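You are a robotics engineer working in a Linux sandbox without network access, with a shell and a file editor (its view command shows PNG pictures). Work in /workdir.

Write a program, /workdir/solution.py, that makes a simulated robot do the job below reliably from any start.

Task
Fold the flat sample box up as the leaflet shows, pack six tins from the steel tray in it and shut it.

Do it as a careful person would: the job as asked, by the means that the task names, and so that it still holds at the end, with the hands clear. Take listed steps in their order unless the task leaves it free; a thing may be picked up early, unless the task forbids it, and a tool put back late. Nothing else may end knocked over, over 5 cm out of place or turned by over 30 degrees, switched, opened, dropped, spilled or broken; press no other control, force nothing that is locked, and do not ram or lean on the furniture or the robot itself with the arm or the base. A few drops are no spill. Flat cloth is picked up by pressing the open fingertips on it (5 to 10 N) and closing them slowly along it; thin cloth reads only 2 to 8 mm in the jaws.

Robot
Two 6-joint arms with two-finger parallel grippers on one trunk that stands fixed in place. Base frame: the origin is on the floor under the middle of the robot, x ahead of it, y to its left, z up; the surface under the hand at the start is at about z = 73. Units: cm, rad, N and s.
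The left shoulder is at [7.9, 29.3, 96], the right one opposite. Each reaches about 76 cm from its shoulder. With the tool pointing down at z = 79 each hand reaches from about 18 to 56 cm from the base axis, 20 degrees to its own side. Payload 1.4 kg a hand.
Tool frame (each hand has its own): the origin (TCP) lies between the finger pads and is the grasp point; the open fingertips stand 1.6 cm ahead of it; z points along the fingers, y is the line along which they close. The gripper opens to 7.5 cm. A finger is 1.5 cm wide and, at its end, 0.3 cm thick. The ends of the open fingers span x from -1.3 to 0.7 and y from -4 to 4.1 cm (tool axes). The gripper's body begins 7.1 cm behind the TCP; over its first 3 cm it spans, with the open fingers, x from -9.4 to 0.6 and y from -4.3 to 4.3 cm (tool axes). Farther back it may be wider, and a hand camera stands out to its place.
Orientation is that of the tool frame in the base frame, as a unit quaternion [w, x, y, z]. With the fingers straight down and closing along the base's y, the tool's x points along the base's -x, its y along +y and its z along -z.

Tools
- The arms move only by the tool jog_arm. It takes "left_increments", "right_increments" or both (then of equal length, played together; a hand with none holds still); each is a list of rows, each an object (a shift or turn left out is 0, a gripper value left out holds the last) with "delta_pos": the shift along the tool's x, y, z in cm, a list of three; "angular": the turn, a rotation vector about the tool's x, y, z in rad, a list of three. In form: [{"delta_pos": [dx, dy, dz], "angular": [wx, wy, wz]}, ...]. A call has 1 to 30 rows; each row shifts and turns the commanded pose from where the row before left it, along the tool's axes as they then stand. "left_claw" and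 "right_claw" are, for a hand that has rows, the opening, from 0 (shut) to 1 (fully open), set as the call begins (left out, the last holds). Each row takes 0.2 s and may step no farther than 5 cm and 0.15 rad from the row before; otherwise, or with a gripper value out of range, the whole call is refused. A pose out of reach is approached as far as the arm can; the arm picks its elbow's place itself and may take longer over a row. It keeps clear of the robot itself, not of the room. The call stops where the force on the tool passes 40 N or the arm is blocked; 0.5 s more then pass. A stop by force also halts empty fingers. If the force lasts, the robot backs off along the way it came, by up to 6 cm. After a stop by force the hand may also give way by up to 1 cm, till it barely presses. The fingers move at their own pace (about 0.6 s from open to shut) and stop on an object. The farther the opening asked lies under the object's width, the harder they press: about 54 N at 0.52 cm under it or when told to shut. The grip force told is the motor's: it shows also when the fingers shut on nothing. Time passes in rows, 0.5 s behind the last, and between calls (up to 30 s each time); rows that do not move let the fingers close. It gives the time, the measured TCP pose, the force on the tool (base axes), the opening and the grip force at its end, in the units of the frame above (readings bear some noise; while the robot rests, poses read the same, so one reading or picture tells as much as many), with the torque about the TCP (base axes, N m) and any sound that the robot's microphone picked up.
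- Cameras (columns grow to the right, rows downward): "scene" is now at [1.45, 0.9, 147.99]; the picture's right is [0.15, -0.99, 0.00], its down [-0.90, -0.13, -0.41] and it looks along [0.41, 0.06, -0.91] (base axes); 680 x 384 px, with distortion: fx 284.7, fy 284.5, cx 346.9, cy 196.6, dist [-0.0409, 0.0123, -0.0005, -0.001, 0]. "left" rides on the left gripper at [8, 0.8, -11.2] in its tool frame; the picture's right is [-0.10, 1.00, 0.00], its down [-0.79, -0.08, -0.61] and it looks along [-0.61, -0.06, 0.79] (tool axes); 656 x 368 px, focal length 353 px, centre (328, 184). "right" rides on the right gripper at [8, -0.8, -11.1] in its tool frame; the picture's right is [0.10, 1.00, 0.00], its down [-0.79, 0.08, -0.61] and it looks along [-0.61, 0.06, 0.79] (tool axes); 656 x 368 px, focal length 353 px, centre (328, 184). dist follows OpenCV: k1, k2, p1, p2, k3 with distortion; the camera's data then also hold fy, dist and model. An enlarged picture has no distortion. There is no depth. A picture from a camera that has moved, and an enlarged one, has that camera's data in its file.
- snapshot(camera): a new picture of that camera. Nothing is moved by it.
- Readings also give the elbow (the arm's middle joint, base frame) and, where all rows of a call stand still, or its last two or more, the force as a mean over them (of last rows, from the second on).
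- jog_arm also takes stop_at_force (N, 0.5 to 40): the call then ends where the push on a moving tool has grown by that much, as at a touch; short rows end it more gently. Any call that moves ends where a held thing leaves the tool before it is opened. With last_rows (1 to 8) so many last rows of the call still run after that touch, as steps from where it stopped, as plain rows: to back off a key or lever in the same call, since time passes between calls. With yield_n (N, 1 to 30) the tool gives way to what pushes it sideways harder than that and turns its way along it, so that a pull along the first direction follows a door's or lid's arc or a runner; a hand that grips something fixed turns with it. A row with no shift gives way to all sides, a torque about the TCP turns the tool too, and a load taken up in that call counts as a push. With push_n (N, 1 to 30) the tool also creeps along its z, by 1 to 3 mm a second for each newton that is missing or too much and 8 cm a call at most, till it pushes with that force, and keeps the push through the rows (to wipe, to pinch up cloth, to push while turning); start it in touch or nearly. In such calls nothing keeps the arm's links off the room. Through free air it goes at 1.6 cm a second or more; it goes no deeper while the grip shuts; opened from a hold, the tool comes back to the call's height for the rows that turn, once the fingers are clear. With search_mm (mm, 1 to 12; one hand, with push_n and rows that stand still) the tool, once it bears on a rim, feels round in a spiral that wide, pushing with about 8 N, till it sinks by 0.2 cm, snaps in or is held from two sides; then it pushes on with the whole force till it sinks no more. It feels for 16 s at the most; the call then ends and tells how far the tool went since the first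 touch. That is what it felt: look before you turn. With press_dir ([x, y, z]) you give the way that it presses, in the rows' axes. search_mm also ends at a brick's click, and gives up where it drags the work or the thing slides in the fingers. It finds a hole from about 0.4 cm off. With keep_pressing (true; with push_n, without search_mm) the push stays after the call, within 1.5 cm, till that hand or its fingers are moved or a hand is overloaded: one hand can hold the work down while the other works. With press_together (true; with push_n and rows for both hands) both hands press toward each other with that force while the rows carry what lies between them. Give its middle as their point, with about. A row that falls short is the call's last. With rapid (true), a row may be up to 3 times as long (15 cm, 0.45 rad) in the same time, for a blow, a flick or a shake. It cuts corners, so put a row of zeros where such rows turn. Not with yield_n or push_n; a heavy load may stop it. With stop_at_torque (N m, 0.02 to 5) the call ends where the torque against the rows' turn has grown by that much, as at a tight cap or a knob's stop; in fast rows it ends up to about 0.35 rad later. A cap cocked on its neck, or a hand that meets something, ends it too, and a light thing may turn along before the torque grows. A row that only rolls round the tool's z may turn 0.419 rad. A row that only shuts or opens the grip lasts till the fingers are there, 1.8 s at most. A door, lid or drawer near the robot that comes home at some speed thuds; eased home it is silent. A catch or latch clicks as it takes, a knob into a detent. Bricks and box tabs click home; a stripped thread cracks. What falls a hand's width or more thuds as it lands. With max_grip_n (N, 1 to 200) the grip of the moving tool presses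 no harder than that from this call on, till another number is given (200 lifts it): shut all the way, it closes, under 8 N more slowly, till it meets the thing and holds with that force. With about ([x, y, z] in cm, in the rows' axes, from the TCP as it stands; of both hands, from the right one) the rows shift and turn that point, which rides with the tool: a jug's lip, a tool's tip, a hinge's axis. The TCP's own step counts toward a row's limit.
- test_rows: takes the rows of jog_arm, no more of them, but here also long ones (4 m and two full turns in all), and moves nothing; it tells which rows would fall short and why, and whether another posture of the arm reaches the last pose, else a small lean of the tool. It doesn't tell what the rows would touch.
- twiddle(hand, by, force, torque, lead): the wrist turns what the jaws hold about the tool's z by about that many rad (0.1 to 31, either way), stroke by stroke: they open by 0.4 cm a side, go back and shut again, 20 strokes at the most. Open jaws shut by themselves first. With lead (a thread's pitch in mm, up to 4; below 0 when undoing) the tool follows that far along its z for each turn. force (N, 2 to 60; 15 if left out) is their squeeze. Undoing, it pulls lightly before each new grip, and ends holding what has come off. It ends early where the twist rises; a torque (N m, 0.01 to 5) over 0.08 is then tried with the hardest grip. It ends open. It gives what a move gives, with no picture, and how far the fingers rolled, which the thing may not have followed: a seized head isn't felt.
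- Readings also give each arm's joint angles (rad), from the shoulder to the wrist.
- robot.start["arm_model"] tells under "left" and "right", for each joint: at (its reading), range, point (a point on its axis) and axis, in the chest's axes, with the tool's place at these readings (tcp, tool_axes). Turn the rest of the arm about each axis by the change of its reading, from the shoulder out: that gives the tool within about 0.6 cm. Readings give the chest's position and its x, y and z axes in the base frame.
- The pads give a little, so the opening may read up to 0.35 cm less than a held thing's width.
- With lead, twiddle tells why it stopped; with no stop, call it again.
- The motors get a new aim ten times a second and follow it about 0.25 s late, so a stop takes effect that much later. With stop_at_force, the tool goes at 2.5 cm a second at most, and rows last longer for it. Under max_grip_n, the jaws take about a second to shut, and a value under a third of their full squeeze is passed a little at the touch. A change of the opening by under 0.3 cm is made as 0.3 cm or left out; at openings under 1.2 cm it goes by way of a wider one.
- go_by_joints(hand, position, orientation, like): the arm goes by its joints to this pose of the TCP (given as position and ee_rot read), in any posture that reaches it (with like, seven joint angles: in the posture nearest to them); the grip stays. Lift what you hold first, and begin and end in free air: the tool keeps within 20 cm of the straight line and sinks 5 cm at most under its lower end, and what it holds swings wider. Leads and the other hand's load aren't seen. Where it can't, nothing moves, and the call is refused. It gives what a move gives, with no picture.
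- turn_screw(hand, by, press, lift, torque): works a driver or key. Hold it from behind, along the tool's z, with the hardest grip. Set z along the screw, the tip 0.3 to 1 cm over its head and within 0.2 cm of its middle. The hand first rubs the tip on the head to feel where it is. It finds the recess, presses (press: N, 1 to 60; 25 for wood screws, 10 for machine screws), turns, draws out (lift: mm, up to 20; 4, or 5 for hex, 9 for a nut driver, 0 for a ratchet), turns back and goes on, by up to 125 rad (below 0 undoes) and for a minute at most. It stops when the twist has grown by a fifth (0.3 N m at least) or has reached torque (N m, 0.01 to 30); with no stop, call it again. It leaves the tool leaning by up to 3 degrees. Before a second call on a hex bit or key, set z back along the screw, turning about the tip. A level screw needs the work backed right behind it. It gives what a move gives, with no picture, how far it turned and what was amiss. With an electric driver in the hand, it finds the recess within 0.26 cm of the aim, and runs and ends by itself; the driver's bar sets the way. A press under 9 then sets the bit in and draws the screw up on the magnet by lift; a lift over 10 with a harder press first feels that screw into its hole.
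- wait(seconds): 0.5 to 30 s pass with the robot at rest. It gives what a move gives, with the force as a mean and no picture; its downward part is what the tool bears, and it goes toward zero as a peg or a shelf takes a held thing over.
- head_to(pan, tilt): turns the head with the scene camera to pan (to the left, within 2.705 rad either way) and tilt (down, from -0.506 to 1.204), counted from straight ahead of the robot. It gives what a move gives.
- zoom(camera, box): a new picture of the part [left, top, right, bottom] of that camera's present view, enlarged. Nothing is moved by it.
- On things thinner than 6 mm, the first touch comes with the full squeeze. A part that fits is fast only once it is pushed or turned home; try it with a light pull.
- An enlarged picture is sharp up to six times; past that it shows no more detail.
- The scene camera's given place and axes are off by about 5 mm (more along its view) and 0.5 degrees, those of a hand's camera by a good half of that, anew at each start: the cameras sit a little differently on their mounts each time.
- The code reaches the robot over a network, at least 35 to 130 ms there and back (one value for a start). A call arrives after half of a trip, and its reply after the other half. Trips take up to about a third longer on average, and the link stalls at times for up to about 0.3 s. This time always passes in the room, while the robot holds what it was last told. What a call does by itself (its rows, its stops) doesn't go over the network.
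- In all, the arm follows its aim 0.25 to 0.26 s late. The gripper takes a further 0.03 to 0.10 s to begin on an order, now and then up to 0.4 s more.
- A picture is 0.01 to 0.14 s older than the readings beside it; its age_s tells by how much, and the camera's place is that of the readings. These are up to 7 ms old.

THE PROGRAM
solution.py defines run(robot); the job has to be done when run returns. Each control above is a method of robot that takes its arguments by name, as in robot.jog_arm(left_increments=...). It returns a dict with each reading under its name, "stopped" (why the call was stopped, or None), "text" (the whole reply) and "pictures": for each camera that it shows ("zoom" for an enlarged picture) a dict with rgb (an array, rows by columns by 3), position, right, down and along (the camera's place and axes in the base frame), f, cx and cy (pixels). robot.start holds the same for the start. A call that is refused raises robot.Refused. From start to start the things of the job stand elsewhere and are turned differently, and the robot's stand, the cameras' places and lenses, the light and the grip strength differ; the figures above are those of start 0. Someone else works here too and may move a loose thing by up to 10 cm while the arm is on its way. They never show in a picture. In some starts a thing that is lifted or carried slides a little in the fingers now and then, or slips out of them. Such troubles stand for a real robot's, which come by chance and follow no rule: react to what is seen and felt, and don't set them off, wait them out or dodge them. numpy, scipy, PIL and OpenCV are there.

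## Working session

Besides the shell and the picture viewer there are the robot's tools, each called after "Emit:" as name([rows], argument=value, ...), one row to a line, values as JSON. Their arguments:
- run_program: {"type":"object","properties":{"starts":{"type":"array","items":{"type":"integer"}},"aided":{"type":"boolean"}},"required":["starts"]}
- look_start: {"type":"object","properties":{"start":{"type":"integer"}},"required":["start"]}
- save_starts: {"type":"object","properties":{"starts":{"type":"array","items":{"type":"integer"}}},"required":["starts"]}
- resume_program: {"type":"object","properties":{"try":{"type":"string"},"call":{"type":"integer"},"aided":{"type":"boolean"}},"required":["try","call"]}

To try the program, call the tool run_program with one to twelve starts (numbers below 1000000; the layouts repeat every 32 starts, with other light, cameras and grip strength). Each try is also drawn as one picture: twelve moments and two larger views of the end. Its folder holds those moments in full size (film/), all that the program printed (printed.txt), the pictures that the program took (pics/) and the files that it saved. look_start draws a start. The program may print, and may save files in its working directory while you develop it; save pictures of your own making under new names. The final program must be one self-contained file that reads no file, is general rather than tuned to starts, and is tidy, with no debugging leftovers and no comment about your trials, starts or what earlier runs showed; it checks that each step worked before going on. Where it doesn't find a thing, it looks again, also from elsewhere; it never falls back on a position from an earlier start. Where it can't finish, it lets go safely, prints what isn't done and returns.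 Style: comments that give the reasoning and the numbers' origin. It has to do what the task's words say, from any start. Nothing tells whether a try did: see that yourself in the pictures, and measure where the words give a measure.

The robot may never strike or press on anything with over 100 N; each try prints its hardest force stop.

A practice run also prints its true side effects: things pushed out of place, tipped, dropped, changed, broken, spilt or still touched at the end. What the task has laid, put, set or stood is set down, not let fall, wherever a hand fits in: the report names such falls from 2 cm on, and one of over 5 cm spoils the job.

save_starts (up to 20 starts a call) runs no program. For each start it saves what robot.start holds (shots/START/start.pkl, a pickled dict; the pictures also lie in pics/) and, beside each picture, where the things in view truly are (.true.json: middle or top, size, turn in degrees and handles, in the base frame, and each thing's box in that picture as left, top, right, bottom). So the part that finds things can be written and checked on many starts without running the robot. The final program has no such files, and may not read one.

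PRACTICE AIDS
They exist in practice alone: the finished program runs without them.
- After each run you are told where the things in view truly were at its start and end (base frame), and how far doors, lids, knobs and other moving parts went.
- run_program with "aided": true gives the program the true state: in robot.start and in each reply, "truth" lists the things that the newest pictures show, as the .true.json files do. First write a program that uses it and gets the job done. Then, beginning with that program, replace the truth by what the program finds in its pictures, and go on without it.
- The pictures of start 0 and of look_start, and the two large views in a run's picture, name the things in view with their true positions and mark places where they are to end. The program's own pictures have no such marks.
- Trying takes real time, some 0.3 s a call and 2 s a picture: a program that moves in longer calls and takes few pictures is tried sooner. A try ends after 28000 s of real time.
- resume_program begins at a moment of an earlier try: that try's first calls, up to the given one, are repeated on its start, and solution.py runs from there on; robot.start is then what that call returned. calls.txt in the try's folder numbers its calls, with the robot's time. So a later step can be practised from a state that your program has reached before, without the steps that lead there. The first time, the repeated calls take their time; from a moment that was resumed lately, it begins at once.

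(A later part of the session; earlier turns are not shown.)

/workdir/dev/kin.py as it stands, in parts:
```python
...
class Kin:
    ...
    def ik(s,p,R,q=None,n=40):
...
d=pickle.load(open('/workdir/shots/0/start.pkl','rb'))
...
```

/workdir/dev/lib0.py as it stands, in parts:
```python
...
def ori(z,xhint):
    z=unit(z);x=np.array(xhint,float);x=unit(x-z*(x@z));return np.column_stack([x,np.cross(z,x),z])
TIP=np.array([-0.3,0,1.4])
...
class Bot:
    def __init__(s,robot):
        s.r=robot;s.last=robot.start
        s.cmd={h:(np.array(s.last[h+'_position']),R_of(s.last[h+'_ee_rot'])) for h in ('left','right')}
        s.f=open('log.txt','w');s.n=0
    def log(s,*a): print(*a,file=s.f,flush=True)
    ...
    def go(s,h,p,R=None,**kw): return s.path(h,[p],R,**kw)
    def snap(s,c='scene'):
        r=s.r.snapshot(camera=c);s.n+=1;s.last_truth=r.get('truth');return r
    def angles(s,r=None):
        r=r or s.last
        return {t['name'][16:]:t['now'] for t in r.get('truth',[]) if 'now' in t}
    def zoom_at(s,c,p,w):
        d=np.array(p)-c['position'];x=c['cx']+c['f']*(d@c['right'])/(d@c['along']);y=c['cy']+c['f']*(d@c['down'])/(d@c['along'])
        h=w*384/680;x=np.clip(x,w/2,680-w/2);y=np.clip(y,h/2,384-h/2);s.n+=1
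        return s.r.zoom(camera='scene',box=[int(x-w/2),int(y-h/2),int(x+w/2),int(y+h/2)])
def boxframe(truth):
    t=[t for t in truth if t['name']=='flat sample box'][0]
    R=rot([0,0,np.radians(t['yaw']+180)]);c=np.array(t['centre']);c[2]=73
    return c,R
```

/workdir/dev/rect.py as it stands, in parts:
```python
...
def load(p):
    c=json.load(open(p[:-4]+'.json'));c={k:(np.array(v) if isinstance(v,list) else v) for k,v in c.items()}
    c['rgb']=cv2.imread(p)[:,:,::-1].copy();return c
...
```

View /tmp/a.png

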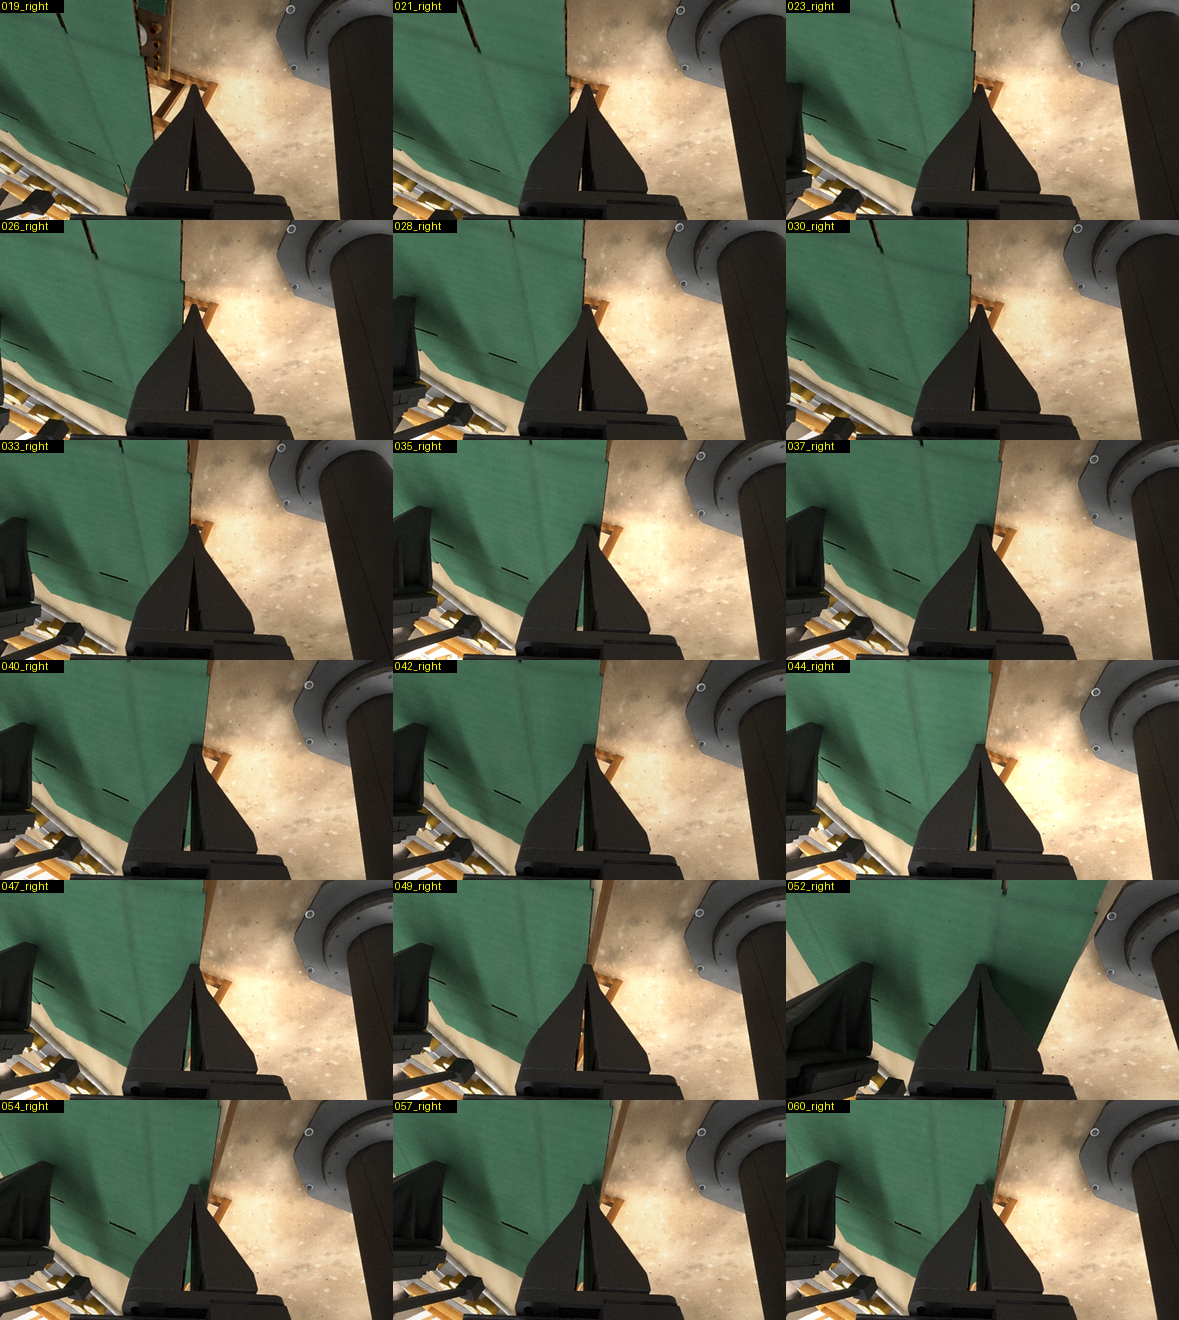

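```bash
cd /workdir
mkdir -p dev/src; cat > dev/src/a_geom.py <<'E'
import cv2
import numpy as np
from scipy.spatial.transform import Rotation

X, Y, Z = np.eye(3)
rad, deg = np.radians, np.degrees


def unit(v):
    v = np.asarray(v, float)
    return v / np.linalg.norm(v, axis=-1, keepdims=True)


def rot(v):
    """Rotation matrix of a rotation vector."""
    angle = float(np.linalg.norm(v))
    if angle < 1e-12:
        return np.eye(3)
    x, y, z = np.asarray(v) / angle
    k = np.array([[0, -z, y], [z, 0, -x], [-y, x, 0]])
    return np.eye(3) + np.sin(angle) * k + (1 - np.cos(angle)) * k @ k


def rotvec(m):
    return Rotation.from_matrix(m).as_rotvec()


def frame(r=np.eye(3), p=(0, 0, 0)):
    t = np.eye(4)
    t[:3, :3], t[:3, 3] = r, p
    return t


def inverse(t):
    return frame(t[:3, :3].T, -t[:3, :3].T @ t[:3, 3])


def apply(t, points):
    return np.asarray(points, float) @ t[:3, :3].T + t[:3, 3]


def turn_about(point, v):
    """The rigid motion that turns by the rotation vector v about a point."""
    r = rot(v)
    return frame(r, point - r @ point)


def axes(z, x_hint):
    """Tool axes with the fingers along z and x as near to x_hint as can be."""
    z = unit(z)
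    x = unit(x_hint - z * (z @ np.asarray(x_hint, float)))
    return np.column_stack([x, np.cross(z, x), z])
E
cat > dev/src/b_card.py <<'E'


# ---------------------------------------------------------------- the card
# Box frame: the origin is under the middle of the floor panel, v (its y) runs
# toward the front wall, u (its x) toward the "far" side, z up. The net was
# measured in rectified, enlarged pictures of the flat box (cm).
CARD = 0.3
SIDE_U, SIDE_TOP = 9.65, 14.62
EAR_V, WALL_V = 7.33, 7.66
RIM_V, INNER_V, INNER_END = 12.56, 13.24, 17.9
WING_U, FLAP_V, FLAP_END = 9.21, -26.9, -31.1


class Panel:
    """A rigid piece of the net, hinged to its parent along a crease."""

    def __init__(self, parent, pivot, outward, outline, creases):
        self.parent = parent
        self.pivot = np.array([*pivot, CARD / 2])
        self.outward = np.array([*outward, 0.0])
        self.axis = np.cross(self.outward, Z)  # a positive turn lifts the panel
        self.outline = np.array(outline, float)
        ends = np.roll(self.outline, -1, axis=0)
        along = unit(ends - self.outline)
        area = np.sum(self.outline[:, 0] * ends[:, 1] - self.outline[:, 1] * ends[:, 0])
        self.normals = np.sign(area) * np.column_stack([along[:, 1], -along[:, 0]])
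        self.cuts = [(a, b, n) for i, (a, b, n) in enumerate(zip(self.outline, ends, self.normals))
                     if i not in creases]

    def outside(self, points):
        """How far points of the flat net lie outside the (convex) outline."""
        return (points[..., :2] @ self.normals.T - np.sum(self.outline * self.normals, 1)).max(-1)


def build_net():
    def band(w0, v0, w1, v1):
        return [(w0, v0), (w1, v1), (-w1, v1), (-w0, v0)]

    net = {"floor": Panel(None, (0, 0), (1, 0), band(SIDE_U, -WALL_V, SIDE_U, WALL_V), (0, 1, 2, 3))}
    net["front"] = Panel("floor", (0, WALL_V), (0, 1), band(9.87, WALL_V, 9.87, RIM_V), (1, 3))
    net["rim"] = Panel("front", (0, RIM_V), (0, 1), band(9.45, RIM_V, 9.4, INNER_V), (1, 3))
    net["inner"] = Panel("rim", (0, INNER_V), (0, 1), band(9.4, INNER_V, 9.08, INNER_END), (1, 3))
    net["back"] = Panel("floor", (0, -WALL_V), (0, -1), band(9.72, -WALL_V, 9.72, -RIM_V), (1, 3))
    net["lid"] = Panel("back", (0, -RIM_V), (0, -1), band(9.3, -RIM_V, 9.3, FLAP_V), (0, 1, 2, 3))
    net["flap"] = Panel("lid", (0, FLAP_V), (0, -1), band(8.8, FLAP_V, 7.55, FLAP_END), (3,))
    wing = [(WING_U, -13.35), (10.1, -13.55), (10.7, -13.95), (11.8, -15.05), (12.6, -16.3),
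            (13.35, -17.8), (13.35, -24.75), (WING_U, -26.45)]
    for name, s in (("far", 1), ("near", -1)):
        side = [(SIDE_U, -EAR_V), (SIDE_TOP, -EAR_V), (SIDE_TOP, EAR_V), (SIDE_U, EAR_V)]
        net[name] = Panel("floor", (s * SIDE_U, 0), (s, 0), np.multiply(side, (s, 1)), (0, 2, 3))
        ear = [(10.05, EAR_V), (14.43, EAR_V), (14.43, 11.15), (13.4, 13.15), (10.05, 13.15)]
        for end, e in (("front", 1), ("back", -1)):
            net[f"{name} {end} ear"] = Panel(name, (0, e * EAR_V), (0, e), np.multiply(ear, (s, e)), (0,))
        net[f"{name} wing"] = Panel("lid", (s * WING_U, 0), (s, 0), np.multiply(wing, (s, 1)), (7,))
    # The inner wall's free edge carries two tabs, and the floor two slots for them.
    for a, b, v in ((-9.08, -7.3, INNER_END), (-6.9, -3.8, 18.2), (-3.4, 3.4, INNER_END),
                    (3.8, 6.9, 18.2), (7.3, 9.08, INNER_END)):
        net["inner"].cuts.append((np.array([a, v]), np.array([b, v]), np.array([0.0, 1.0])))
    for s in (1, -1):
        for v, n in ((6.7, 1.0), (7.2, -1.0)):
            net["floor"].cuts.append((np.array([s * 3.7, v]), np.array([s * 7.0, v]), np.array([0.0, n])))
    return net


NET = build_net()
CREASES = [name for name in NET if name != "floor"]


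def panel_frames(angles, base=np.eye(4)):
    """For each panel, the motion that takes it from the flat net to its place."""
    frames = {"floor": base}
    for name in CREASES:
        panel = NET[name]
        frames[name] = frames[panel.parent] @ turn_about(panel.pivot, rad(angles.get(name, 0.0)) * panel.axis)
    return frames


def cut_samples(pitch=0.5):
    """Points on the cut edges, on both faces: panel, place, outward direction, face's normal."""
    rows = []
    for k, panel in enumerate(NET.values()):
        for a, b, n in panel.cuts:
            count = max(1, int(np.linalg.norm(b - a) / pitch))
            for t in (np.arange(count) + 0.5) / count:
                for z, face in ((CARD, 1), (0, -1)):
                    rows.append([k, *(a + t * (b - a)), z, *n, 0, 0, 0, face])
    rows = np.array(rows)
    return rows[:, 0].astype(int), rows[:, 1:4], rows[:, 4:7], rows[:, 7:10]


CUT_PANEL, CUT_POINT, CUT_OUT, CUT_FACE = cut_samples()
E
cat > dev/src/c_view.py <<'E'


# ---------------------------------------------------------------- pictures
class View:
    """One picture, with its camera's pose (camera to base) and lens."""

    def __init__(self, picture):
        self.rgb = np.asarray(picture["rgb"], np.float32)
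        r = np.column_stack([picture["right"], picture["down"], picture["along"]])
        self.pose = frame(Rotation.from_matrix(r).as_matrix(), picture["position"])
        self.focal = np.array([picture["f"], picture.get("fy", picture["f"])])
        self.centre = np.array([picture["cx"], picture["cy"]]) - 0.5  # as array indices
        self.dist = np.array(picture.get("dist", np.zeros(5)), float)
        self.size = np.array(self.rgb.shape[1::-1])
        smooth = cv2.GaussianBlur(self.rgb, (0, 0), 0.7)
        # Green minus red is linear in a mixed pixel, so it places an edge truly;
        # divided by the brightness it tells card (0.2) from wood (-0.07) and greys (0).
        self.excess = smooth[..., 1] - smooth[..., 0]
        self.level = smooth[..., 1] + smooth[..., 0] + 10
        self.hidden = np.zeros(self.excess.shape, np.uint8)

    def project(self, points, pose=None):
        local = apply(inverse(self.pose if pose is None else pose), points)
        xy = np.clip(local[..., :2] / np.maximum(local[..., 2:], 1e-2), -3, 3)
        if self.dist.any():
            k1, k2, p1, p2, k3 = self.dist
            x, y = xy[..., 0], xy[..., 1]
            r2 = x * x + y * y
            gain = 1 + r2 * (k1 + r2 * (k2 + r2 * k3))
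            xy = np.stack([x * gain + 2 * p1 * x * y + p2 * (r2 + 2 * x * x),
                           y * gain + p1 * (r2 + 2 * y * y) + 2 * p2 * x * y], -1)
        return xy * self.focal + self.centre

    def onto_plane(self, pixels, height):
        """Where the rays through these pixels meet a level plane."""
        xy = (np.asarray(pixels, float).reshape(-1, 2) - self.centre) / self.focal
        if self.dist.any():
            xy = cv2.undistortPoints(xy[:, None], np.eye(3), self.dist)[:, 0]
        rays = np.column_stack([xy, np.ones(len(xy))]) @ self.pose[:3, :3].T
        eye = self.pose[:3, 3]
        return eye + rays * ((height - eye[2]) / np.minimum(rays[:, 2:], -1e-3))

    @staticmethod
    def sample(image, pixels):
        at = np.asarray(pixels, np.float32)
        flat = at.reshape(-1, at.shape[-2], 2)
        values = cv2.remap(image, flat[..., 0], flat[..., 1], cv2.INTER_LINEAR, borderMode=cv2.BORDER_REPLICATE)
        return values.reshape(at.shape[:-1] + image.shape[2:])

    def shows(self, pixels, margin=3):
        inside = np.all((pixels > margin) & (pixels < self.size - 1 - margin), -1)
        index = np.clip(pixels, 0, self.size - 1).astype(int)
        return inside & (self.hidden[index[..., 1], index[..., 0]] == 0)

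    def hide(self, points, pose=None, grow=0):
        """Mark the picture of a convex body, given by its corners, as not telling anything."""
        local = apply(inverse(self.pose if pose is None else pose), points)
        if (local[:, 2] > 1).sum() >= 3:
            hull = cv2.convexHull(self.project(points[local[:, 2] > 1], pose).astype(np.int32))
            cv2.fillConvexPoly(self.hidden, hull, 1)
            if grow:
                cv2.polylines(self.hidden, [hull], True, 1, 2 * grow)


GREEN = 0.09  # between the card's 0.2 and the 0.04 that a colour cast gives to grey


def first_panel_hit(frames, eye, targets):
    """For rays from the eye through the targets: the nearest panel's share of the way (inf: none)."""
    nearest = np.full(len(targets), np.inf)
    for name, panel in NET.items():
        back = inverse(frames[name])
        start, rays = apply(back, eye), (targets - eye) @ back[:3, :3].T
        face = CARD if start[2] > CARD / 2 else 0.0
        share = (face - start[2]) / np.where(np.abs(rays[:, 2]) < 1e-9, 1e-9, rays[:, 2])
        hit = (share > 0) & (panel.outside(start + share[:, None] * rays) < 0)
        nearest = np.where(hit, np.minimum(nearest, share), nearest)
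    return nearest


def place_cuts(frames, index):
    stack = np.array(list(frames[name] for name in NET))[CUT_PANEL[index]]
    turn = stack[:, :3, :3]
    return [np.einsum("nij,nj->ni", turn, CUT_POINT[index]) + stack[:, :3, 3],
            np.einsum("nij,nj->ni", turn, CUT_OUT[index]), np.einsum("nij,nj->ni", turn, CUT_FACE[index])]


def visible_cuts(view, pose, frames):
    """The cut edges at which this view should show green turning into something else.

    Gives their indices, pixels and outward directions in the picture. The cut
    itself is brown, so an edge shows against other card too if the cut faces the eye.
    """
    index = np.arange(len(CUT_PANEL))
    points, out, face = place_cuts(frames, index)
    eye = pose[:3, 3]
    sight = unit(eye - points)
    pixels = view.project(points, pose)
    keep = (np.sum(face * sight, 1) > 0.12) & view.shows(pixels)
    index, points, out, face, sight, pixels = (a[keep] for a in (index, points, out, face, sight, pixels))
    along = unit(view.project(points + 0.05 * np.cross(out, face), pose) - pixels + 1e-9)
    normal = np.column_stack([along[:, 1], -along[:, 0]])
    normal *= np.sign(np.sum(normal * (view.project(points + 0.05 * out, pose) - pixels), 1))[:, None]
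    distance = np.linalg.norm(eye - points, axis=1)
    pixel_size = distance / view.focal[0]
    unblocked = first_panel_hit(frames, eye, points - 0.1 * out) > 1 - 0.25 / distance
    cut_shows = CARD * np.sum(out * sight, 1) > 1.6 * pixel_size
    beside = points + (normal @ pose[:3, :2].T) * np.maximum(3 * pixel_size, 0.12)[:, None]
    on_table = np.isinf(first_panel_hit(frames, eye, beside))
    keep = unblocked & (cut_shows | on_table)
    return index[keep], pixels[keep], normal[keep]


def edge_strength(view, pixels, normal, reach):
    """Along each normal, at every pixel within reach: how clearly green ends there (0 to 1)."""
    steps = np.arange(-reach - 3, reach + 4)
    line = pixels[:, None] + steps[None, :, None] * normal[:, None]
    excess, level = view.sample(view.excess, line), view.sample(view.level, line)
    inner = (excess[:, :-6] + excess[:, 1:-5]) / (level[:, :-6] + level[:, 1:-5])
    fall = (excess[:, 2:-4] - excess[:, 4:-2]) / np.minimum(level[:, 1:-5], 400)
    outer = np.minimum(excess[:, 4:-2] / level[:, 4:-2], excess[:, 5:-1] / level[:, 5:-1])
    good = (inner > GREEN) & (outer < 0.7 * inner) & view.shows(line[:, 1:-5]) & view.shows(line[:, 5:-1])
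    return np.where(good, np.maximum(fall, 0), 0.0)


def find_edges(view, pixels, normal, reach):
    """The nearest clear end of the green along each normal: offset in pixels, or nan."""
    if not len(pixels):
        return np.zeros(0)
    strength = edge_strength(view, pixels, normal, reach)
    peak = (strength[:, 1:-1] >= strength[:, :-2]) & (strength[:, 1:-1] >= strength[:, 2:]) & (strength[:, 1:-1] > 0.035)
    offsets = np.arange(-reach + 1, reach)
    merit = np.where(peak, np.minimum(strength[:, 1:-1], 0.1) * np.exp(-(offsets / (0.7 * reach)) ** 2), 0)
    best = merit.argmax(1)
    rows = np.arange(len(best))
    a, b, c = strength[rows, best], strength[rows, best + 1], strength[rows, best + 2]
    fine = np.where((a > 0) & (c > 0), 0.5 * (a - c) / np.minimum(a - 2 * b + c, -1e-6), 0)
    return np.where(merit.max(1) > 0, offsets[best] + fine, np.nan)


def fit_edges(views, model, x, mean, weight, reaches=(14, 8, 5, 4, 3), noise=1.5):
    """Gauss-Newton fit of x so that the model's cut edges lie on those seen.

    model(x) gives the panels' frames and a pose for each view; mean and weight (an
    inverse covariance) are the prior. Neighbouring samples share their errors, hence
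    a noise of over a pixel. Gives x, its weight, and the edges expected and found.
    """
    x = np.array(x, float)
    for reach in reaches:
        frames, poses = model(x)
        matches, expected, found = [], [], []
        for view, pose in zip(views, poses):
            index, pixels, normal = visible_cuts(view, pose, frames)
            offset = find_edges(view, pixels, normal, reach)
            ok = ~np.isnan(offset)
            matches.append((index[ok], pixels[ok] + offset[ok, None] * normal[ok], normal[ok]))
            expected.append(index)
            found.append(index[ok])

        def misfit(at):
            frames, poses = model(at)
            return np.concatenate([np.sum((view.project(place_cuts(frames, index)[0], pose) - seen) * normal, 1)
                                   for view, pose, (index, seen, normal) in zip(views, poses, matches)])

        error = misfit(x)
        slope = np.column_stack([(misfit(x + 1e-3 * e) - error) / 1e-3 for e in np.eye(len(x))])
        step = np.zeros(len(x))
        for _ in range(5):
            trust = 1 / (1 + ((error + slope @ step) / (0.25 * reach)) ** 2) ** 2 / (noise * max(1, reach / 4)) ** 2
            total = weight + slope.T @ (slope * trust[:, None])
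            step = np.linalg.solve(total, weight @ (mean - x) - slope.T @ (trust * error))
        x += step
    close = np.abs(error + slope @ step) < 1.5
    return x, total, np.concatenate(expected), np.concatenate(found)[close]
E
cat > dev/e4.py <<'E'
import pickle
def run(robot):
    b=Bot(robot)
    park={'left':([30,38,95],rot([0,0,.3])@D),'right':([34,-42,95],D)}
    for h in park: b.go(h,*park[h],claw=0)
    robot.head_to(pan=-0.1,tilt=1.1);b.n+=1
    r=b.snap();c=r['pictures']['scene'];C,Q=boxframe(r['truth']);W=lambda u,v,z:C+Q@[u,v,z]
    data={'start':robot.start,'truth':r['truth'],'scene':c,'zoom':b.zoom_at(c,W(0,-6,0),250)['pictures']['zoom'],'views':[]}
    rng=np.random.default_rng(int(abs(C[0])*100))
    for h,s in (('left',1),('right',-1)):
        k=Kin(robot.start['arm_model'][h]);base=np.array([6,30*s,0]);n=0
        while n<14:
            P=W(rng.uniform(-12,12),rng.uniform(-4,18) if s>0 else rng.uniform(-28,10),rng.uniform(5,14))
            rr=unit((P-base)*[1,1,0]);tt=np.cross([0,0,1],rr)
            z=unit(rr*rng.uniform(-0.4,1.0)+tt*rng.uniform(-.6,.6)-[0,0,1])
            R=ori(z,-rr)@rot([0,0,rng.uniform(-1.5,1.5)])
            look=P+R@[8,0,-12.6];d=R@[-.8,0,.6];d=R@[-.45,0,.9];hit=look+d*(73-look[2])/d[2];l=(hit-C)@Q
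            if d[2]>-0.4 or abs(l[0])>12 or not -28<l[1]<16: continue
            q,e=k.ik(P-R@TIP,R)
            if e>0.05 or np.min(np.minimum(q-k.rng[:,0],k.rng[:,1]-q))<0.12 or look[0]<22: continue
            n+=1
            try: r=robot.go_by_joints(hand=h,position=list(P-R@TIP),orientation=list(np.roll(Rot.from_matrix(R).as_quat(),1)),like=list(np.insert(q,2,0)))
            except robot.Refused as ex: b.log('refused',ex);continue
            b.log(h,r['t'],np.array(r[h+'_position'])-(P-R@TIP),r['stopped'])
            if n in (5,10): r=robot.jog_arm(**{h+'_increments':[{}]*5,h+'_claw':1.0 if n==5 else 0.0})
            p=robot.snapshot(camera=h)
            r.pop('pictures',None)
            data['views'].append((h,r,p['pictures'][h]))
        r=robot.go_by_joints(hand=h,position=park[h][0],orientation=list(np.roll(Rot.from_matrix(park[h][1]).as_quat(),1)))
    pickle.dump(data,open('data.pkl','wb'))
E
(cat dev/lib0.py; sed -n '/^class Kin/,/^d=pickle/p' dev/kin.py | head -n -1; cat dev/e4.py) > solution.py
```

```text
(no output)
```

Emit:
run_program(starts=[15,22,8], aided=true)

```text
start 15: the program ran to its end; ended at 53 s after 67 calls; force stops 0; side effects: none; picture: runs/013_start15/film.png
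truly, at the start (base frame, cm): flat sample box middle [44.3, -13.4, 73.1], turned 174.0 degrees; tin middle [43.4, 13.2, 74.5], turned -95.0 degrees; flat sample box inside top [44.3, -13.6, 73.3], turned 174.0 degrees; tin middle [50.4, 10.0, 74.5], turned -49.0 degrees; tin middle [39.6, 23.2, 74.5], turned -164.0 degrees; tin middle [53.5, 17.0, 74.5], turned -72.0 degrees; tin middle [36.5, 16.3, 74.5], turned -141.0 degrees; tin middle [46.6, 20.1, 74.5], turned -118.0 degrees; flat sample box right side middle [32.2, -12.2, 73.1], turned to 0.0 degrees (shut 90.0, open 0.0); steel tray middle [45.0, 16.6, 73.6], turned -114.0 degrees; flat sample box right front ear middle [33.3, -2.0, 73.1], turned to -0.0 degrees (shut 90.0, open 0.0); flat sample box right back ear middle [31.2, -22.2, 73.1], turned to 0.0 degrees (shut 90.0, open 0.0); flat sample box front wall middle [45.3, -3.3, 73.1], turned to -0.0 degrees (shut 90.0, open 0.0); flat sample box back wall middle [43.2, -23.5, 73.1], turned to -0.0 degrees (shut 90.0, open 0.0); flat sample box wall top middle [45.6, -0.6, 73.1], turned to -0.0 degrees (shut 90.0, open 0.0); flat sample box inner wall middle [45.9, 2.2, 73.1], turned to -0.0 degrees (shut 90.0, open 0.0)
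truly, at the end (base frame, cm): flat sample box middle [44.3, -13.4, 73.1], turned 174.0 degrees; tin middle [43.4, 13.2, 74.5], turned -95.0 degrees; flat sample box inside top [44.3, -13.6, 73.3], turned 174.0 degrees; tin middle [50.4, 10.0, 74.5], turned -49.0 degrees; tin middle [39.6, 23.2, 74.5], turned -164.0 degrees; tin middle [53.5, 17.0, 74.5], turned -72.0 degrees; tin middle [36.5, 16.3, 74.5], turned -141.0 degrees; tin middle [46.6, 20.1, 74.5], turned -118.0 degrees; flat sample box lid flap middle [41.3, -42.1, 73.1], turned to 0.0 degrees (shut 90.0, open 0.0); flat sample box right lid wing middle [31.2, -32.2, 73.1], turned to 0.0 degrees (shut 90.0, open 0.0); flat sample box lid middle [42.3, -33.0, 73.1], turned to 0.0 degrees (shut 90.0, open 0.0); flat sample box right back ear middle [31.2, -22.2, 73.1], turned to 0.0 degrees (shut 90.0, open 0.0); flat sample box back wall middle [43.2, -23.5, 73.1], turned to -0.0 degrees (shut 90.0, open 0.0); flat sample box left lid wing middle [53.2, -34.5, 73.1], turned to 0.0 degrees (shut 90.0, open 0.0); steel tray middle [45.0, 16.6, 73.6], turned -114.0 degrees; flat sample box left back ear middle [55.3, -24.7, 73.1], turned to 0.0 degrees (shut 90.0, open 0.0)
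truly, parts that move: flat sample box right side turns from 90 (shut) to 0 (open) degrees: 0 at the start, 0 to 0 on the way, 0 at the end; flat sample box right front ear turns from 90 (shut) to 0 (open) degrees: -0 at the start, -0 to -0 on the way, -0 at the end; flat sample box right back ear turns from 90 (shut) to 0 (open) degrees: 0 at the start, 0 to 0 on the way, 0 at the end; flat sample box front wall turns from 90 (shut) to 0 (open) degrees: -0 at the start, -0 to -0 on the way, -0 at the end; flat sample box back wall turns from 90 (shut) to 0 (open) degrees: -0 at the start, -0 to -0 on the way, -0 at the end; flat sample box wall top turns from 90 (shut) to 0 (open) degrees: -0 at the start, -0 to -0 on the way, -0 at the end; flat sample box inner wall turns from 90 (shut) to 0 (open) degrees: -0 at the start, -0 to -0 on the way, -0 at the end; flat sample box right lid wing turns from 90 (shut) to 0 (open) degrees: 0 at the start, 0 to 0 on the way, 0 at the end

start 22: the program ran to its end; ended at 56 s after 67 calls; force stops 0; side effects: none; picture: runs/013_start22/film.png
truly, at the start (base frame, cm): flat sample box middle [42.2, -7.5, 73.1], turned 176.0 degrees; tin middle [56.8, 19.1, 74.5], turned -36.0 degrees; flat sample box inside top [42.2, -7.7, 73.3], turned 176.0 degrees; tin middle [50.8, 28.0, 74.5], turned -105.0 degrees; tin middle [49.4, 20.6, 74.5], turned -82.0 degrees; tin middle [43.4, 29.5, 74.5], turned -151.0 degrees; tin middle [41.9, 22.1, 74.5], turned -128.0 degrees; tin middle [58.3, 26.6, 74.5], turned -59.0 degrees; flat sample box right side middle [30.1, -6.7, 73.1], turned to 0.0 degrees (shut 90.0, open 0.0); flat sample box right front ear middle [30.8, 3.5, 73.1], turned to -0.0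 degrees (shut 90.0, open 0.0); flat sample box right back ear middle [29.5, -16.8, 73.1], turned to 0.0 degrees (shut 90.0, open 0.0); flat sample box front wall middle [42.9, 2.6, 73.1], turned to -0.0 degrees (shut 90.0, open 0.0); flat sample box wall top middle [43.1, 5.3, 73.1], turned to -0.0 degrees (shut 90.0, open 0.0); flat sample box back wall middle [41.5, -17.6, 73.1], turned to -0.0 degrees (shut 90.0, open 0.0); flat sample box inner wall middle [43.3, 8.1, 73.1], turned to -0.0 degrees (shut 90.0, open 0.0); flat sample box right lid wing middle [29.8, -26.8, 73.1], turned to 0.0 degrees (shut 90.0, open 0.0)
truly, at the end (base frame, cm): flat sample box middle [42.2, -7.5, 73.1], turned 176.0 degrees; tin middle [56.8, 19.1, 74.5], turned -36.0 degrees; flat sample box inside top [42.2, -7.7, 73.3], turned 176.0 degrees; tin middle [50.8, 28.0, 74.5], turned -105.0 degrees; tin middle [49.4, 20.6, 74.5], turned -82.0 degrees; tin middle [43.4, 29.5, 74.5], turned -151.0 degrees; tin middle [41.9, 22.1, 74.5], turned -128.0 degrees; tin middle [58.3, 26.6, 74.5], turned -59.0 degrees; flat sample box lid flap middle [40.2, -36.3, 73.1], turned to 0.0 degrees (shut 90.0, open 0.0); flat sample box right lid wing middle [29.8, -26.8, 73.1], turned to 0.0 degrees (shut 90.0, open 0.0); flat sample box lid middle [40.9, -27.2, 73.1], turned to 0.0 degrees (shut 90.0, open 0.0); flat sample box left lid wing middle [51.9, -28.3, 73.1], turned to 0.0 degrees (shut 90.0, open 0.0); steel tray middle [50.1, 24.3, 73.6], turned -101.0 degrees; flat sample box back wall middle [41.5, -17.6, 73.1], turned to -0.0 degrees (shut 90.0, open 0.0); flat sample box right back ear middle [29.5, -16.8, 73.1], turned to 0.0 degrees (shut 90.0, open 0.0); flat sample box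 left back ear middle [53.6, -18.4, 73.1], turned to 0.0 degrees (shut 90.0, open 0.0)
truly, parts that move: flat sample box right side turns from 90 (shut) to 0 (open) degrees: 0 at the start, 0 to 0 on the way, 0 at the end; flat sample box right front ear turns from 90 (shut) to 0 (open) degrees: -0 at the start, -0 to -0 on the way, -0 at the end; flat sample box right back ear turns from 90 (shut) to 0 (open) degrees: 0 at the start, 0 to 0 on the way, 0 at the end; flat sample box front wall turns from 90 (shut) to 0 (open) degrees: -0 at the start, -0 to -0 on the way, -0 at the end; flat sample box wall top turns from 90 (shut) to 0 (open) degrees: -0 at the start, -0 to -0 on the way, -0 at the end; flat sample box back wall turns from 90 (shut) to 0 (open) degrees: -0 at the start, -0 to -0 on the way, -0 at the end; flat sample box inner wall turns from 90 (shut) to 0 (open) degrees: -0 at the start, -0 to -0 on the way, -0 at the end; flat sample box right lid wing turns from 90 (shut) to 0 (open) degrees: 0 at the start, 0 to 0 on the way, 0 at the end

start 8: the program ran to its end; ended at 54 s after 67 calls; force stops 0; side effects: none; picture: runs/013_start8/film.png
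truly, at the start (base frame, cm): flat sample box middle [39.9, -9.2, 73.1], turned -154.0 degrees; tin middle [54.8, 10.2, 74.5], turned -59.0 degrees; flat sample box inside top [40.0, -9.4, 73.3], turned -154.0 degrees; tin middle [46.4, 25.0, 74.5], turned -174.0 degrees; tin middle [59.0, 16.5, 74.5], turned -82.0 degrees; tin middle [48.5, 14.4, 74.5], turned -105.0 degrees; tin middle [52.7, 20.7, 74.5], turned -128.0 degrees; tin middle [42.2, 18.6, 74.5], turned -151.0 degrees; flat sample box right side middle [29.0, -14.5, 73.1], turned to 0.0 degrees (shut 90.0, open 0.0); flat sample box right front ear middle [24.6, -5.2, 73.1], turned to -0.0 degrees (shut 90.0, open 0.0); flat sample box front wall middle [35.6, -0.1, 73.1], turned to -0.0 degrees (shut 90.0, open 0.0); flat sample box wall top middle [34.4, 2.4, 73.1], turned to -0.0 degrees (shut 90.0, open 0.0); flat sample box inner wall middle [33.2, 4.9, 73.1], turned to 0.0 degrees (shut 90.0, open 0.0); flat sample box right back ear middle [33.4, -23.5, 73.1], turned to 0.0 degrees (shut 90.0, open 0.0); flat sample box back wall middle [44.3, -18.4, 73.1], turned to -0.0 degrees (shut 90.0, open 0.0); steel tray middle [50.6, 17.6, 73.6], turned -124.0 degrees
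truly, at the end (base frame, cm): flat sample box middle [39.9, -9.2, 73.1], turned -154.0 degrees; tin middle [54.8, 10.2, 74.5], turned -59.0 degrees; flat sample box inside top [40.0, -9.4, 73.3], turned -154.0 degrees; tin middle [46.4, 25.0, 74.5], turned -174.0 degrees; tin middle [59.0, 16.5, 74.5], turned -82.0 degrees; tin middle [48.5, 14.4, 74.5], turned -105.0 degrees; tin middle [52.7, 20.7, 74.5], turned -128.0 degrees; tin middle [42.2, 18.6, 74.5], turned -151.0 degrees; flat sample box right lid wing middle [38.6, -32.1, 73.1], turned to 0.0 degrees (shut 90.0, open 0.0); flat sample box right back ear middle [33.4, -23.5, 73.1], turned to 0.0 degrees (shut 90.0, open 0.0); flat sample box lid flap middle [52.4, -35.3, 73.1], turned to 0.0 degrees (shut 90.0, open 0.0); flat sample box lid middle [48.5, -27.0, 73.1], turned to 0.0 degrees (shut 90.0, open 0.0); flat sample box back wall middle [44.3, -18.4, 73.1], turned to -0.0 degrees (shut 90.0, open 0.0); flat sample box right side middle [29.0, -14.5, 73.1], turned to 0.0 degrees (shut 90.0, open 0.0); steel tray middle [50.6, 17.6, 73.6], turned -124.0 degrees; flat sample box left lid wing middle [58.6, -22.5, 73.1], turned to 0.0 degrees (shut 90.0, open 0.0)
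truly, parts that move: flat sample box right side turns from 90 (shut) to 0 (open) degrees: 0 at the start, 0 to 0 on the way, 0 at the end; flat sample box right front ear turns from 90 (shut) to 0 (open) degrees: -0 at the start, -0 to -0 on the way, -0 at the end; flat sample box front wall turns from 90 (shut) to 0 (open) degrees: -0 at the start, -0 to -0 on the way, -0 at the end; flat sample box wall top turns from 90 (shut) to 0 (open) degrees: -0 at the start, -0 to -0 on the way, -0 at the end; flat sample box inner wall turns from 90 (shut) to 0 (open) degrees: 0 at the start, 0 to 0 on the way, 0 at the end; flat sample box right back ear turns from 90 (shut) to 0 (open) degrees: 0 at the start, 0 to 0 on the way, 0 at the end; flat sample box back wall turns from 90 (shut) to 0 (open) degrees: -0 at the start, -0 to -0 on the way, -0 at the end; flat sample box left side turns from 90 (shut) to 0 (open) degrees: 0 at the start, 0 to 0 on the way, 0 at the end
```

```bash
cd /workdir; cat > dev/an1.py <<'E'
import pickle,sys,glob
exec(''.join(open(f'/workdir/dev/src/{n}.py').read() for n in ('a_geom','b_card','c_view')))
np.set_printoptions(precision=2,suppress=True,linewidth=200)
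def tool(r,h):
    q=r[h+'_ee_rot'];return frame(Rotation.from_quat([*q[1:],q[0]]).as_matrix(),r[h+'_position'])
def draw(view,pose,frames):
    im=view.rgb.astype(np.uint8)[:,:,::-1].copy()
    idx,px,n=visible_cuts(view,pose,frames)
    for p in px: cv2.circle(im,(int(round(p[0])),int(round(p[1]))),1,(0,0,255),-1)
    im[view.hidden>0]//=2
    return im
def coarse(view,pose,frames,rng=7):
    pts=np.concatenate([apply(frames['floor'],np.c_[np.mgrid[-18:18.1:1,-34:21.1:1].reshape(2,-1).T,np.full(37*56,.3)])])
    loc=apply(inverse(frames['floor']),pts)
    d=np.min([p.outside(loc) for p in NET.values()],0)
    sign=np.clip(-d/0.5,-1,1)*(np.abs(d)<3)
    g=view.excess/view.level;ev=np.where(g>GREEN,1.,np.where(g<-0.04,-1.,0.)).astype(np.float32);ev[view.level<60]=0
    ev=cv2.GaussianBlur(ev,(0,0),3)
    best=None
    for a in np.arange(-rng,rng+.1,1.):
      for b in np.arange(-rng,rng+.1,1.):
        P=pose@frame(rot(rad([a,b,0])));px=view.project(pts,P)
        s=(view.sample(ev,px[None])[0]*sign*view.shows(px))
        s=np.minimum(s,0).sum()
        if best is None or s>best[0]: best=(s,P)
    return best[1]
if __name__=='__main__':
  for R in sys.argv[1:]:
    d=pickle.load(open(R+'/data.pkl','rb'))
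    t=[t for t in d['truth'] if t['name']=='flat sample box'][0]
    B=frame(rot([0,0,rad(t['yaw']+180)]),[*t['centre'][:2],73]);fr=panel_frames({},B)
    ims=[];out=[]
    for h,r,p in [('scene',None,d['zoom'])]+d['views']:
        v=View(p);P0=v.pose;P1=coarse(v,P0,fr) if r else P0
        mod=lambda x:(fr,[P1@frame(rot(rad(x[3:])),x[:3])])
        x,W,ex,fo=fit_edges([v],mod,np.zeros(6),np.zeros(6),np.diag(1/np.array([2,2,2,4,4,4.])**2),reaches=(24,18,14,10,8,5,4,3))
        P=mod(x)[1][0];ims.append(draw(v,P,fr)[:368,:656])
        if r is None: print('scene',x,len(ex),len(fo));continue
        T=tool(r,h);Tt=P@inverse(P0)@T
        sd=np.sqrt(np.diag(np.linalg.inv(W)))
        print(h[0],'dTCP',Tt[:3,3]-T[:3,3],'dR(tool)',deg(rotvec(T[:3,:3].T@Tt[:3,:3])),len(ex),len(fo),'sd %.2f %.2f'%(sd[:3].max(),sd[3:].max()),np.array(r[h+'_joint angles'])[[0,1,3,4,5,6]])
        out.append((h,r,P0,P,W,len(ex),len(fo)))
    pickle.dump(out,open(R+'/fits.pkl','wb'))
    ims=[cv2.resize(i,None,fx=.6,fy=.6,interpolation=cv2.INTER_AREA) for i in ims[:12]]
    cv2.imwrite('/tmp/a.png',np.vstack([np.hstack(ims[i:i+3]) for i in range(0,12,3)]))
E
time python3 dev/an1.py runs/013_start15
```

```text
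scene [ 0.61 -0.12  0.62  0.12 -0.11 -0.41] 323 314
l dTCP [ 0.04  0.37 -0.3 ] dR(tool) [1.36 0.04 0.28] 278 218 sd 0.05 0.10 [ 0.55  0.56  1.85  0.44  1.04 -0.81]
l dTCP [-0.08  0.03 -0.17] dR(tool) [-1.24  1.46  0.53] 100 81 sd 0.62 1.13 [ 0.43  0.51  2.07 -0.09  1.24  1.37]
l dTCP [0.99 0.09 0.94] dR(tool) [-2.23 -5.92 -8.61] 119 35 sd 1.75 2.39 [ 0.79  1.04  0.93  0.99  2.03 -0.3 ]
l dTCP [ 0.02  0.48 -0.6 ] dR(tool) [0.71 1.22 1.03] 177 146 sd 0.09 0.16 [0.8  0.59 1.67 0.47 1.85 0.12]
l dTCP [-0.13 -0.03 -0.05] dR(tool) [-1.41  0.86  0.08] 103 78 sd 1.08 1.82 [0.53 0.76 1.33 0.57 1.24 1.29]
l dTCP [ 0.21  0.24 -0.7 ] dR(tool) [ 0.71 -0.29  2.31] 150 69 sd 0.37 0.89 [ 0.84  0.92  1.67 -0.13  2.09 -1.54]
l dTCP [ 0.15  0.56 -0.91] dR(tool) [1.04 1.1  1.34] 265 217 sd 0.07 0.11 [ 0.91  0.54  1.88  0.09  1.73 -0.08]
l dTCP [ 0.    0.34 -0.38] dR(tool) [1.16 0.2  0.35] 308 175 sd 0.08 0.13 [ 0.65  0.61  1.58  0.81  1.39 -0.7 ]
l dTCP [1.54 0.55 1.07] dR(tool) [-5.8   6.06 -4.03] 161 18 sd 1.23 2.82 [ 0.79  0.93  1.29  0.64  1.9  -1.34]
l dTCP [ 0.04  0.45 -0.61] dR(tool) [ 1.63 -0.29  0.57] 252 174 sd 0.09 0.16 [ 0.64  1.19  0.52  1.34  1.57 -1.04]
l dTCP [-0.17  0.36 -0.75] dR(tool) [-0.83  0.81  0.66] 287 207 sd 0.06 0.10 [0.88 0.89 1.24 0.78 1.39 0.96]
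l dTCP [-2.56  1.04  1.46] dR(tool) [ 8.16 -3.95  3.39] 108 19 sd 0.95 2.10 [ 0.83  0.74  1.57  0.84  1.65 -1.18]
l dTCP [ 0.12  0.52 -0.75] dR(tool) [1.72 0.04 0.67] 239 164 sd 0.11 0.16 [ 0.88  0.75  1.41  0.62  1.41 -1.17]
l dTCP [ 0.07  0.63 -0.82] dR(tool) [1.71 0.57 1.13] 205 151 sd 0.10 0.17 [ 0.94  0.77  1.55  0.28  1.44 -0.81]
r dTCP [-0.25 -0.33  0.13] dR(tool) [1.59 0.21 2.01] 196 130 sd 0.09 0.16 [0.32 0.28 2.16 0.66 1.85 0.02]
r dTCP [-0.63 -0.44  0.08] dR(tool) [1.45 1.72 2.35] 227 171 sd 0.10 0.17 [ 0.22  0.35  1.93  0.65  1.56 -0.74]
r dTCP [-0.47 -0.27 -0.17] dR(tool) [1.06 0.11 1.79] 99 96 sd 0.47 0.95 [ 0.09  0.37  2.31 -0.12  1.98 -0.43]
r dTCP [-0.39 -0.72 -0.16] dR(tool) [-0.05  1.99  2.45] 173 133 sd 0.13 0.14 [ 0.17  0.4   2.08  0.39  1.13 -1.39]
r dTCP [ 0.1  -0.23  0.41] dR(tool) [0.83 1.19 2.04] 136 58 sd 0.21 0.41 [ 0.16  0.96  1.34  1.28  1.84 -1.07]
r dTCP [ 0.01 -0.3  -0.21] dR(tool) [ 1.22 -1.65  1.58] 189 143 sd 0.14 0.21 [0.64 0.74 1.29 1.04 1.88 1.49]
r dTCP [-0.3   0.06 -0.23] dR(tool) [ 2.58 -1.52  2.91] 121 84 sd 0.50 0.86 [ 0.23  0.43  2.31 -0.21  1.04  0.79]
r dTCP [ 0.43  0.79 -1.41] dR(tool) [-2.78  0.57 -3.15] 166 31 sd 1.25 2.08 [0.23 0.28 2.33 0.44 1.51 1.2 ]
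r dTCP [-0.02 -0.37 -0.24] dR(tool) [ 1.31 -1.1   1.74] 207 156 sd 0.13 0.21 [ 0.45  0.16  2.72 -0.45  1.72  1.22]
r dTCP [ 0.08 -0.22 -0.01] dR(tool) [ 1.24 -1.05  2.36] 180 127 sd 0.15 0.27 [0.22 0.41 1.88 1.14 1.9  0.69]
r dTCP [ 0.17 -0.53  0.07] dR(tool) [0.32 2.83 2.31] 123 103 sd 0.25 0.45 [ 0.35  0.84  1.3   1.13  1.13 -1.18]
r dTCP [-0.44 -0.45  0.13] dR(tool) [0.4  1.68 2.23] 264 172 sd 0.09 0.15 [ 0.05  0.49  1.91  0.58  1.5  -1.16]
r dTCP [-0.39 -0.22  0.13] dR(tool) [1.28 1.82 2.1 ] 129 97 sd 0.13 0.28 [ 0.27  0.73  1.57  0.56  1.59 -0.51]
r dTCP [-0.34 -0.28  0.05] dR(tool) [0.62 1.94 2.19] 280 193 sd 0.07 0.12 [-0.26  0.46  1.95  0.84  1.22 -1.16]
real	0m2.863s
user	0m2.861s
sys	0m0.130s
```

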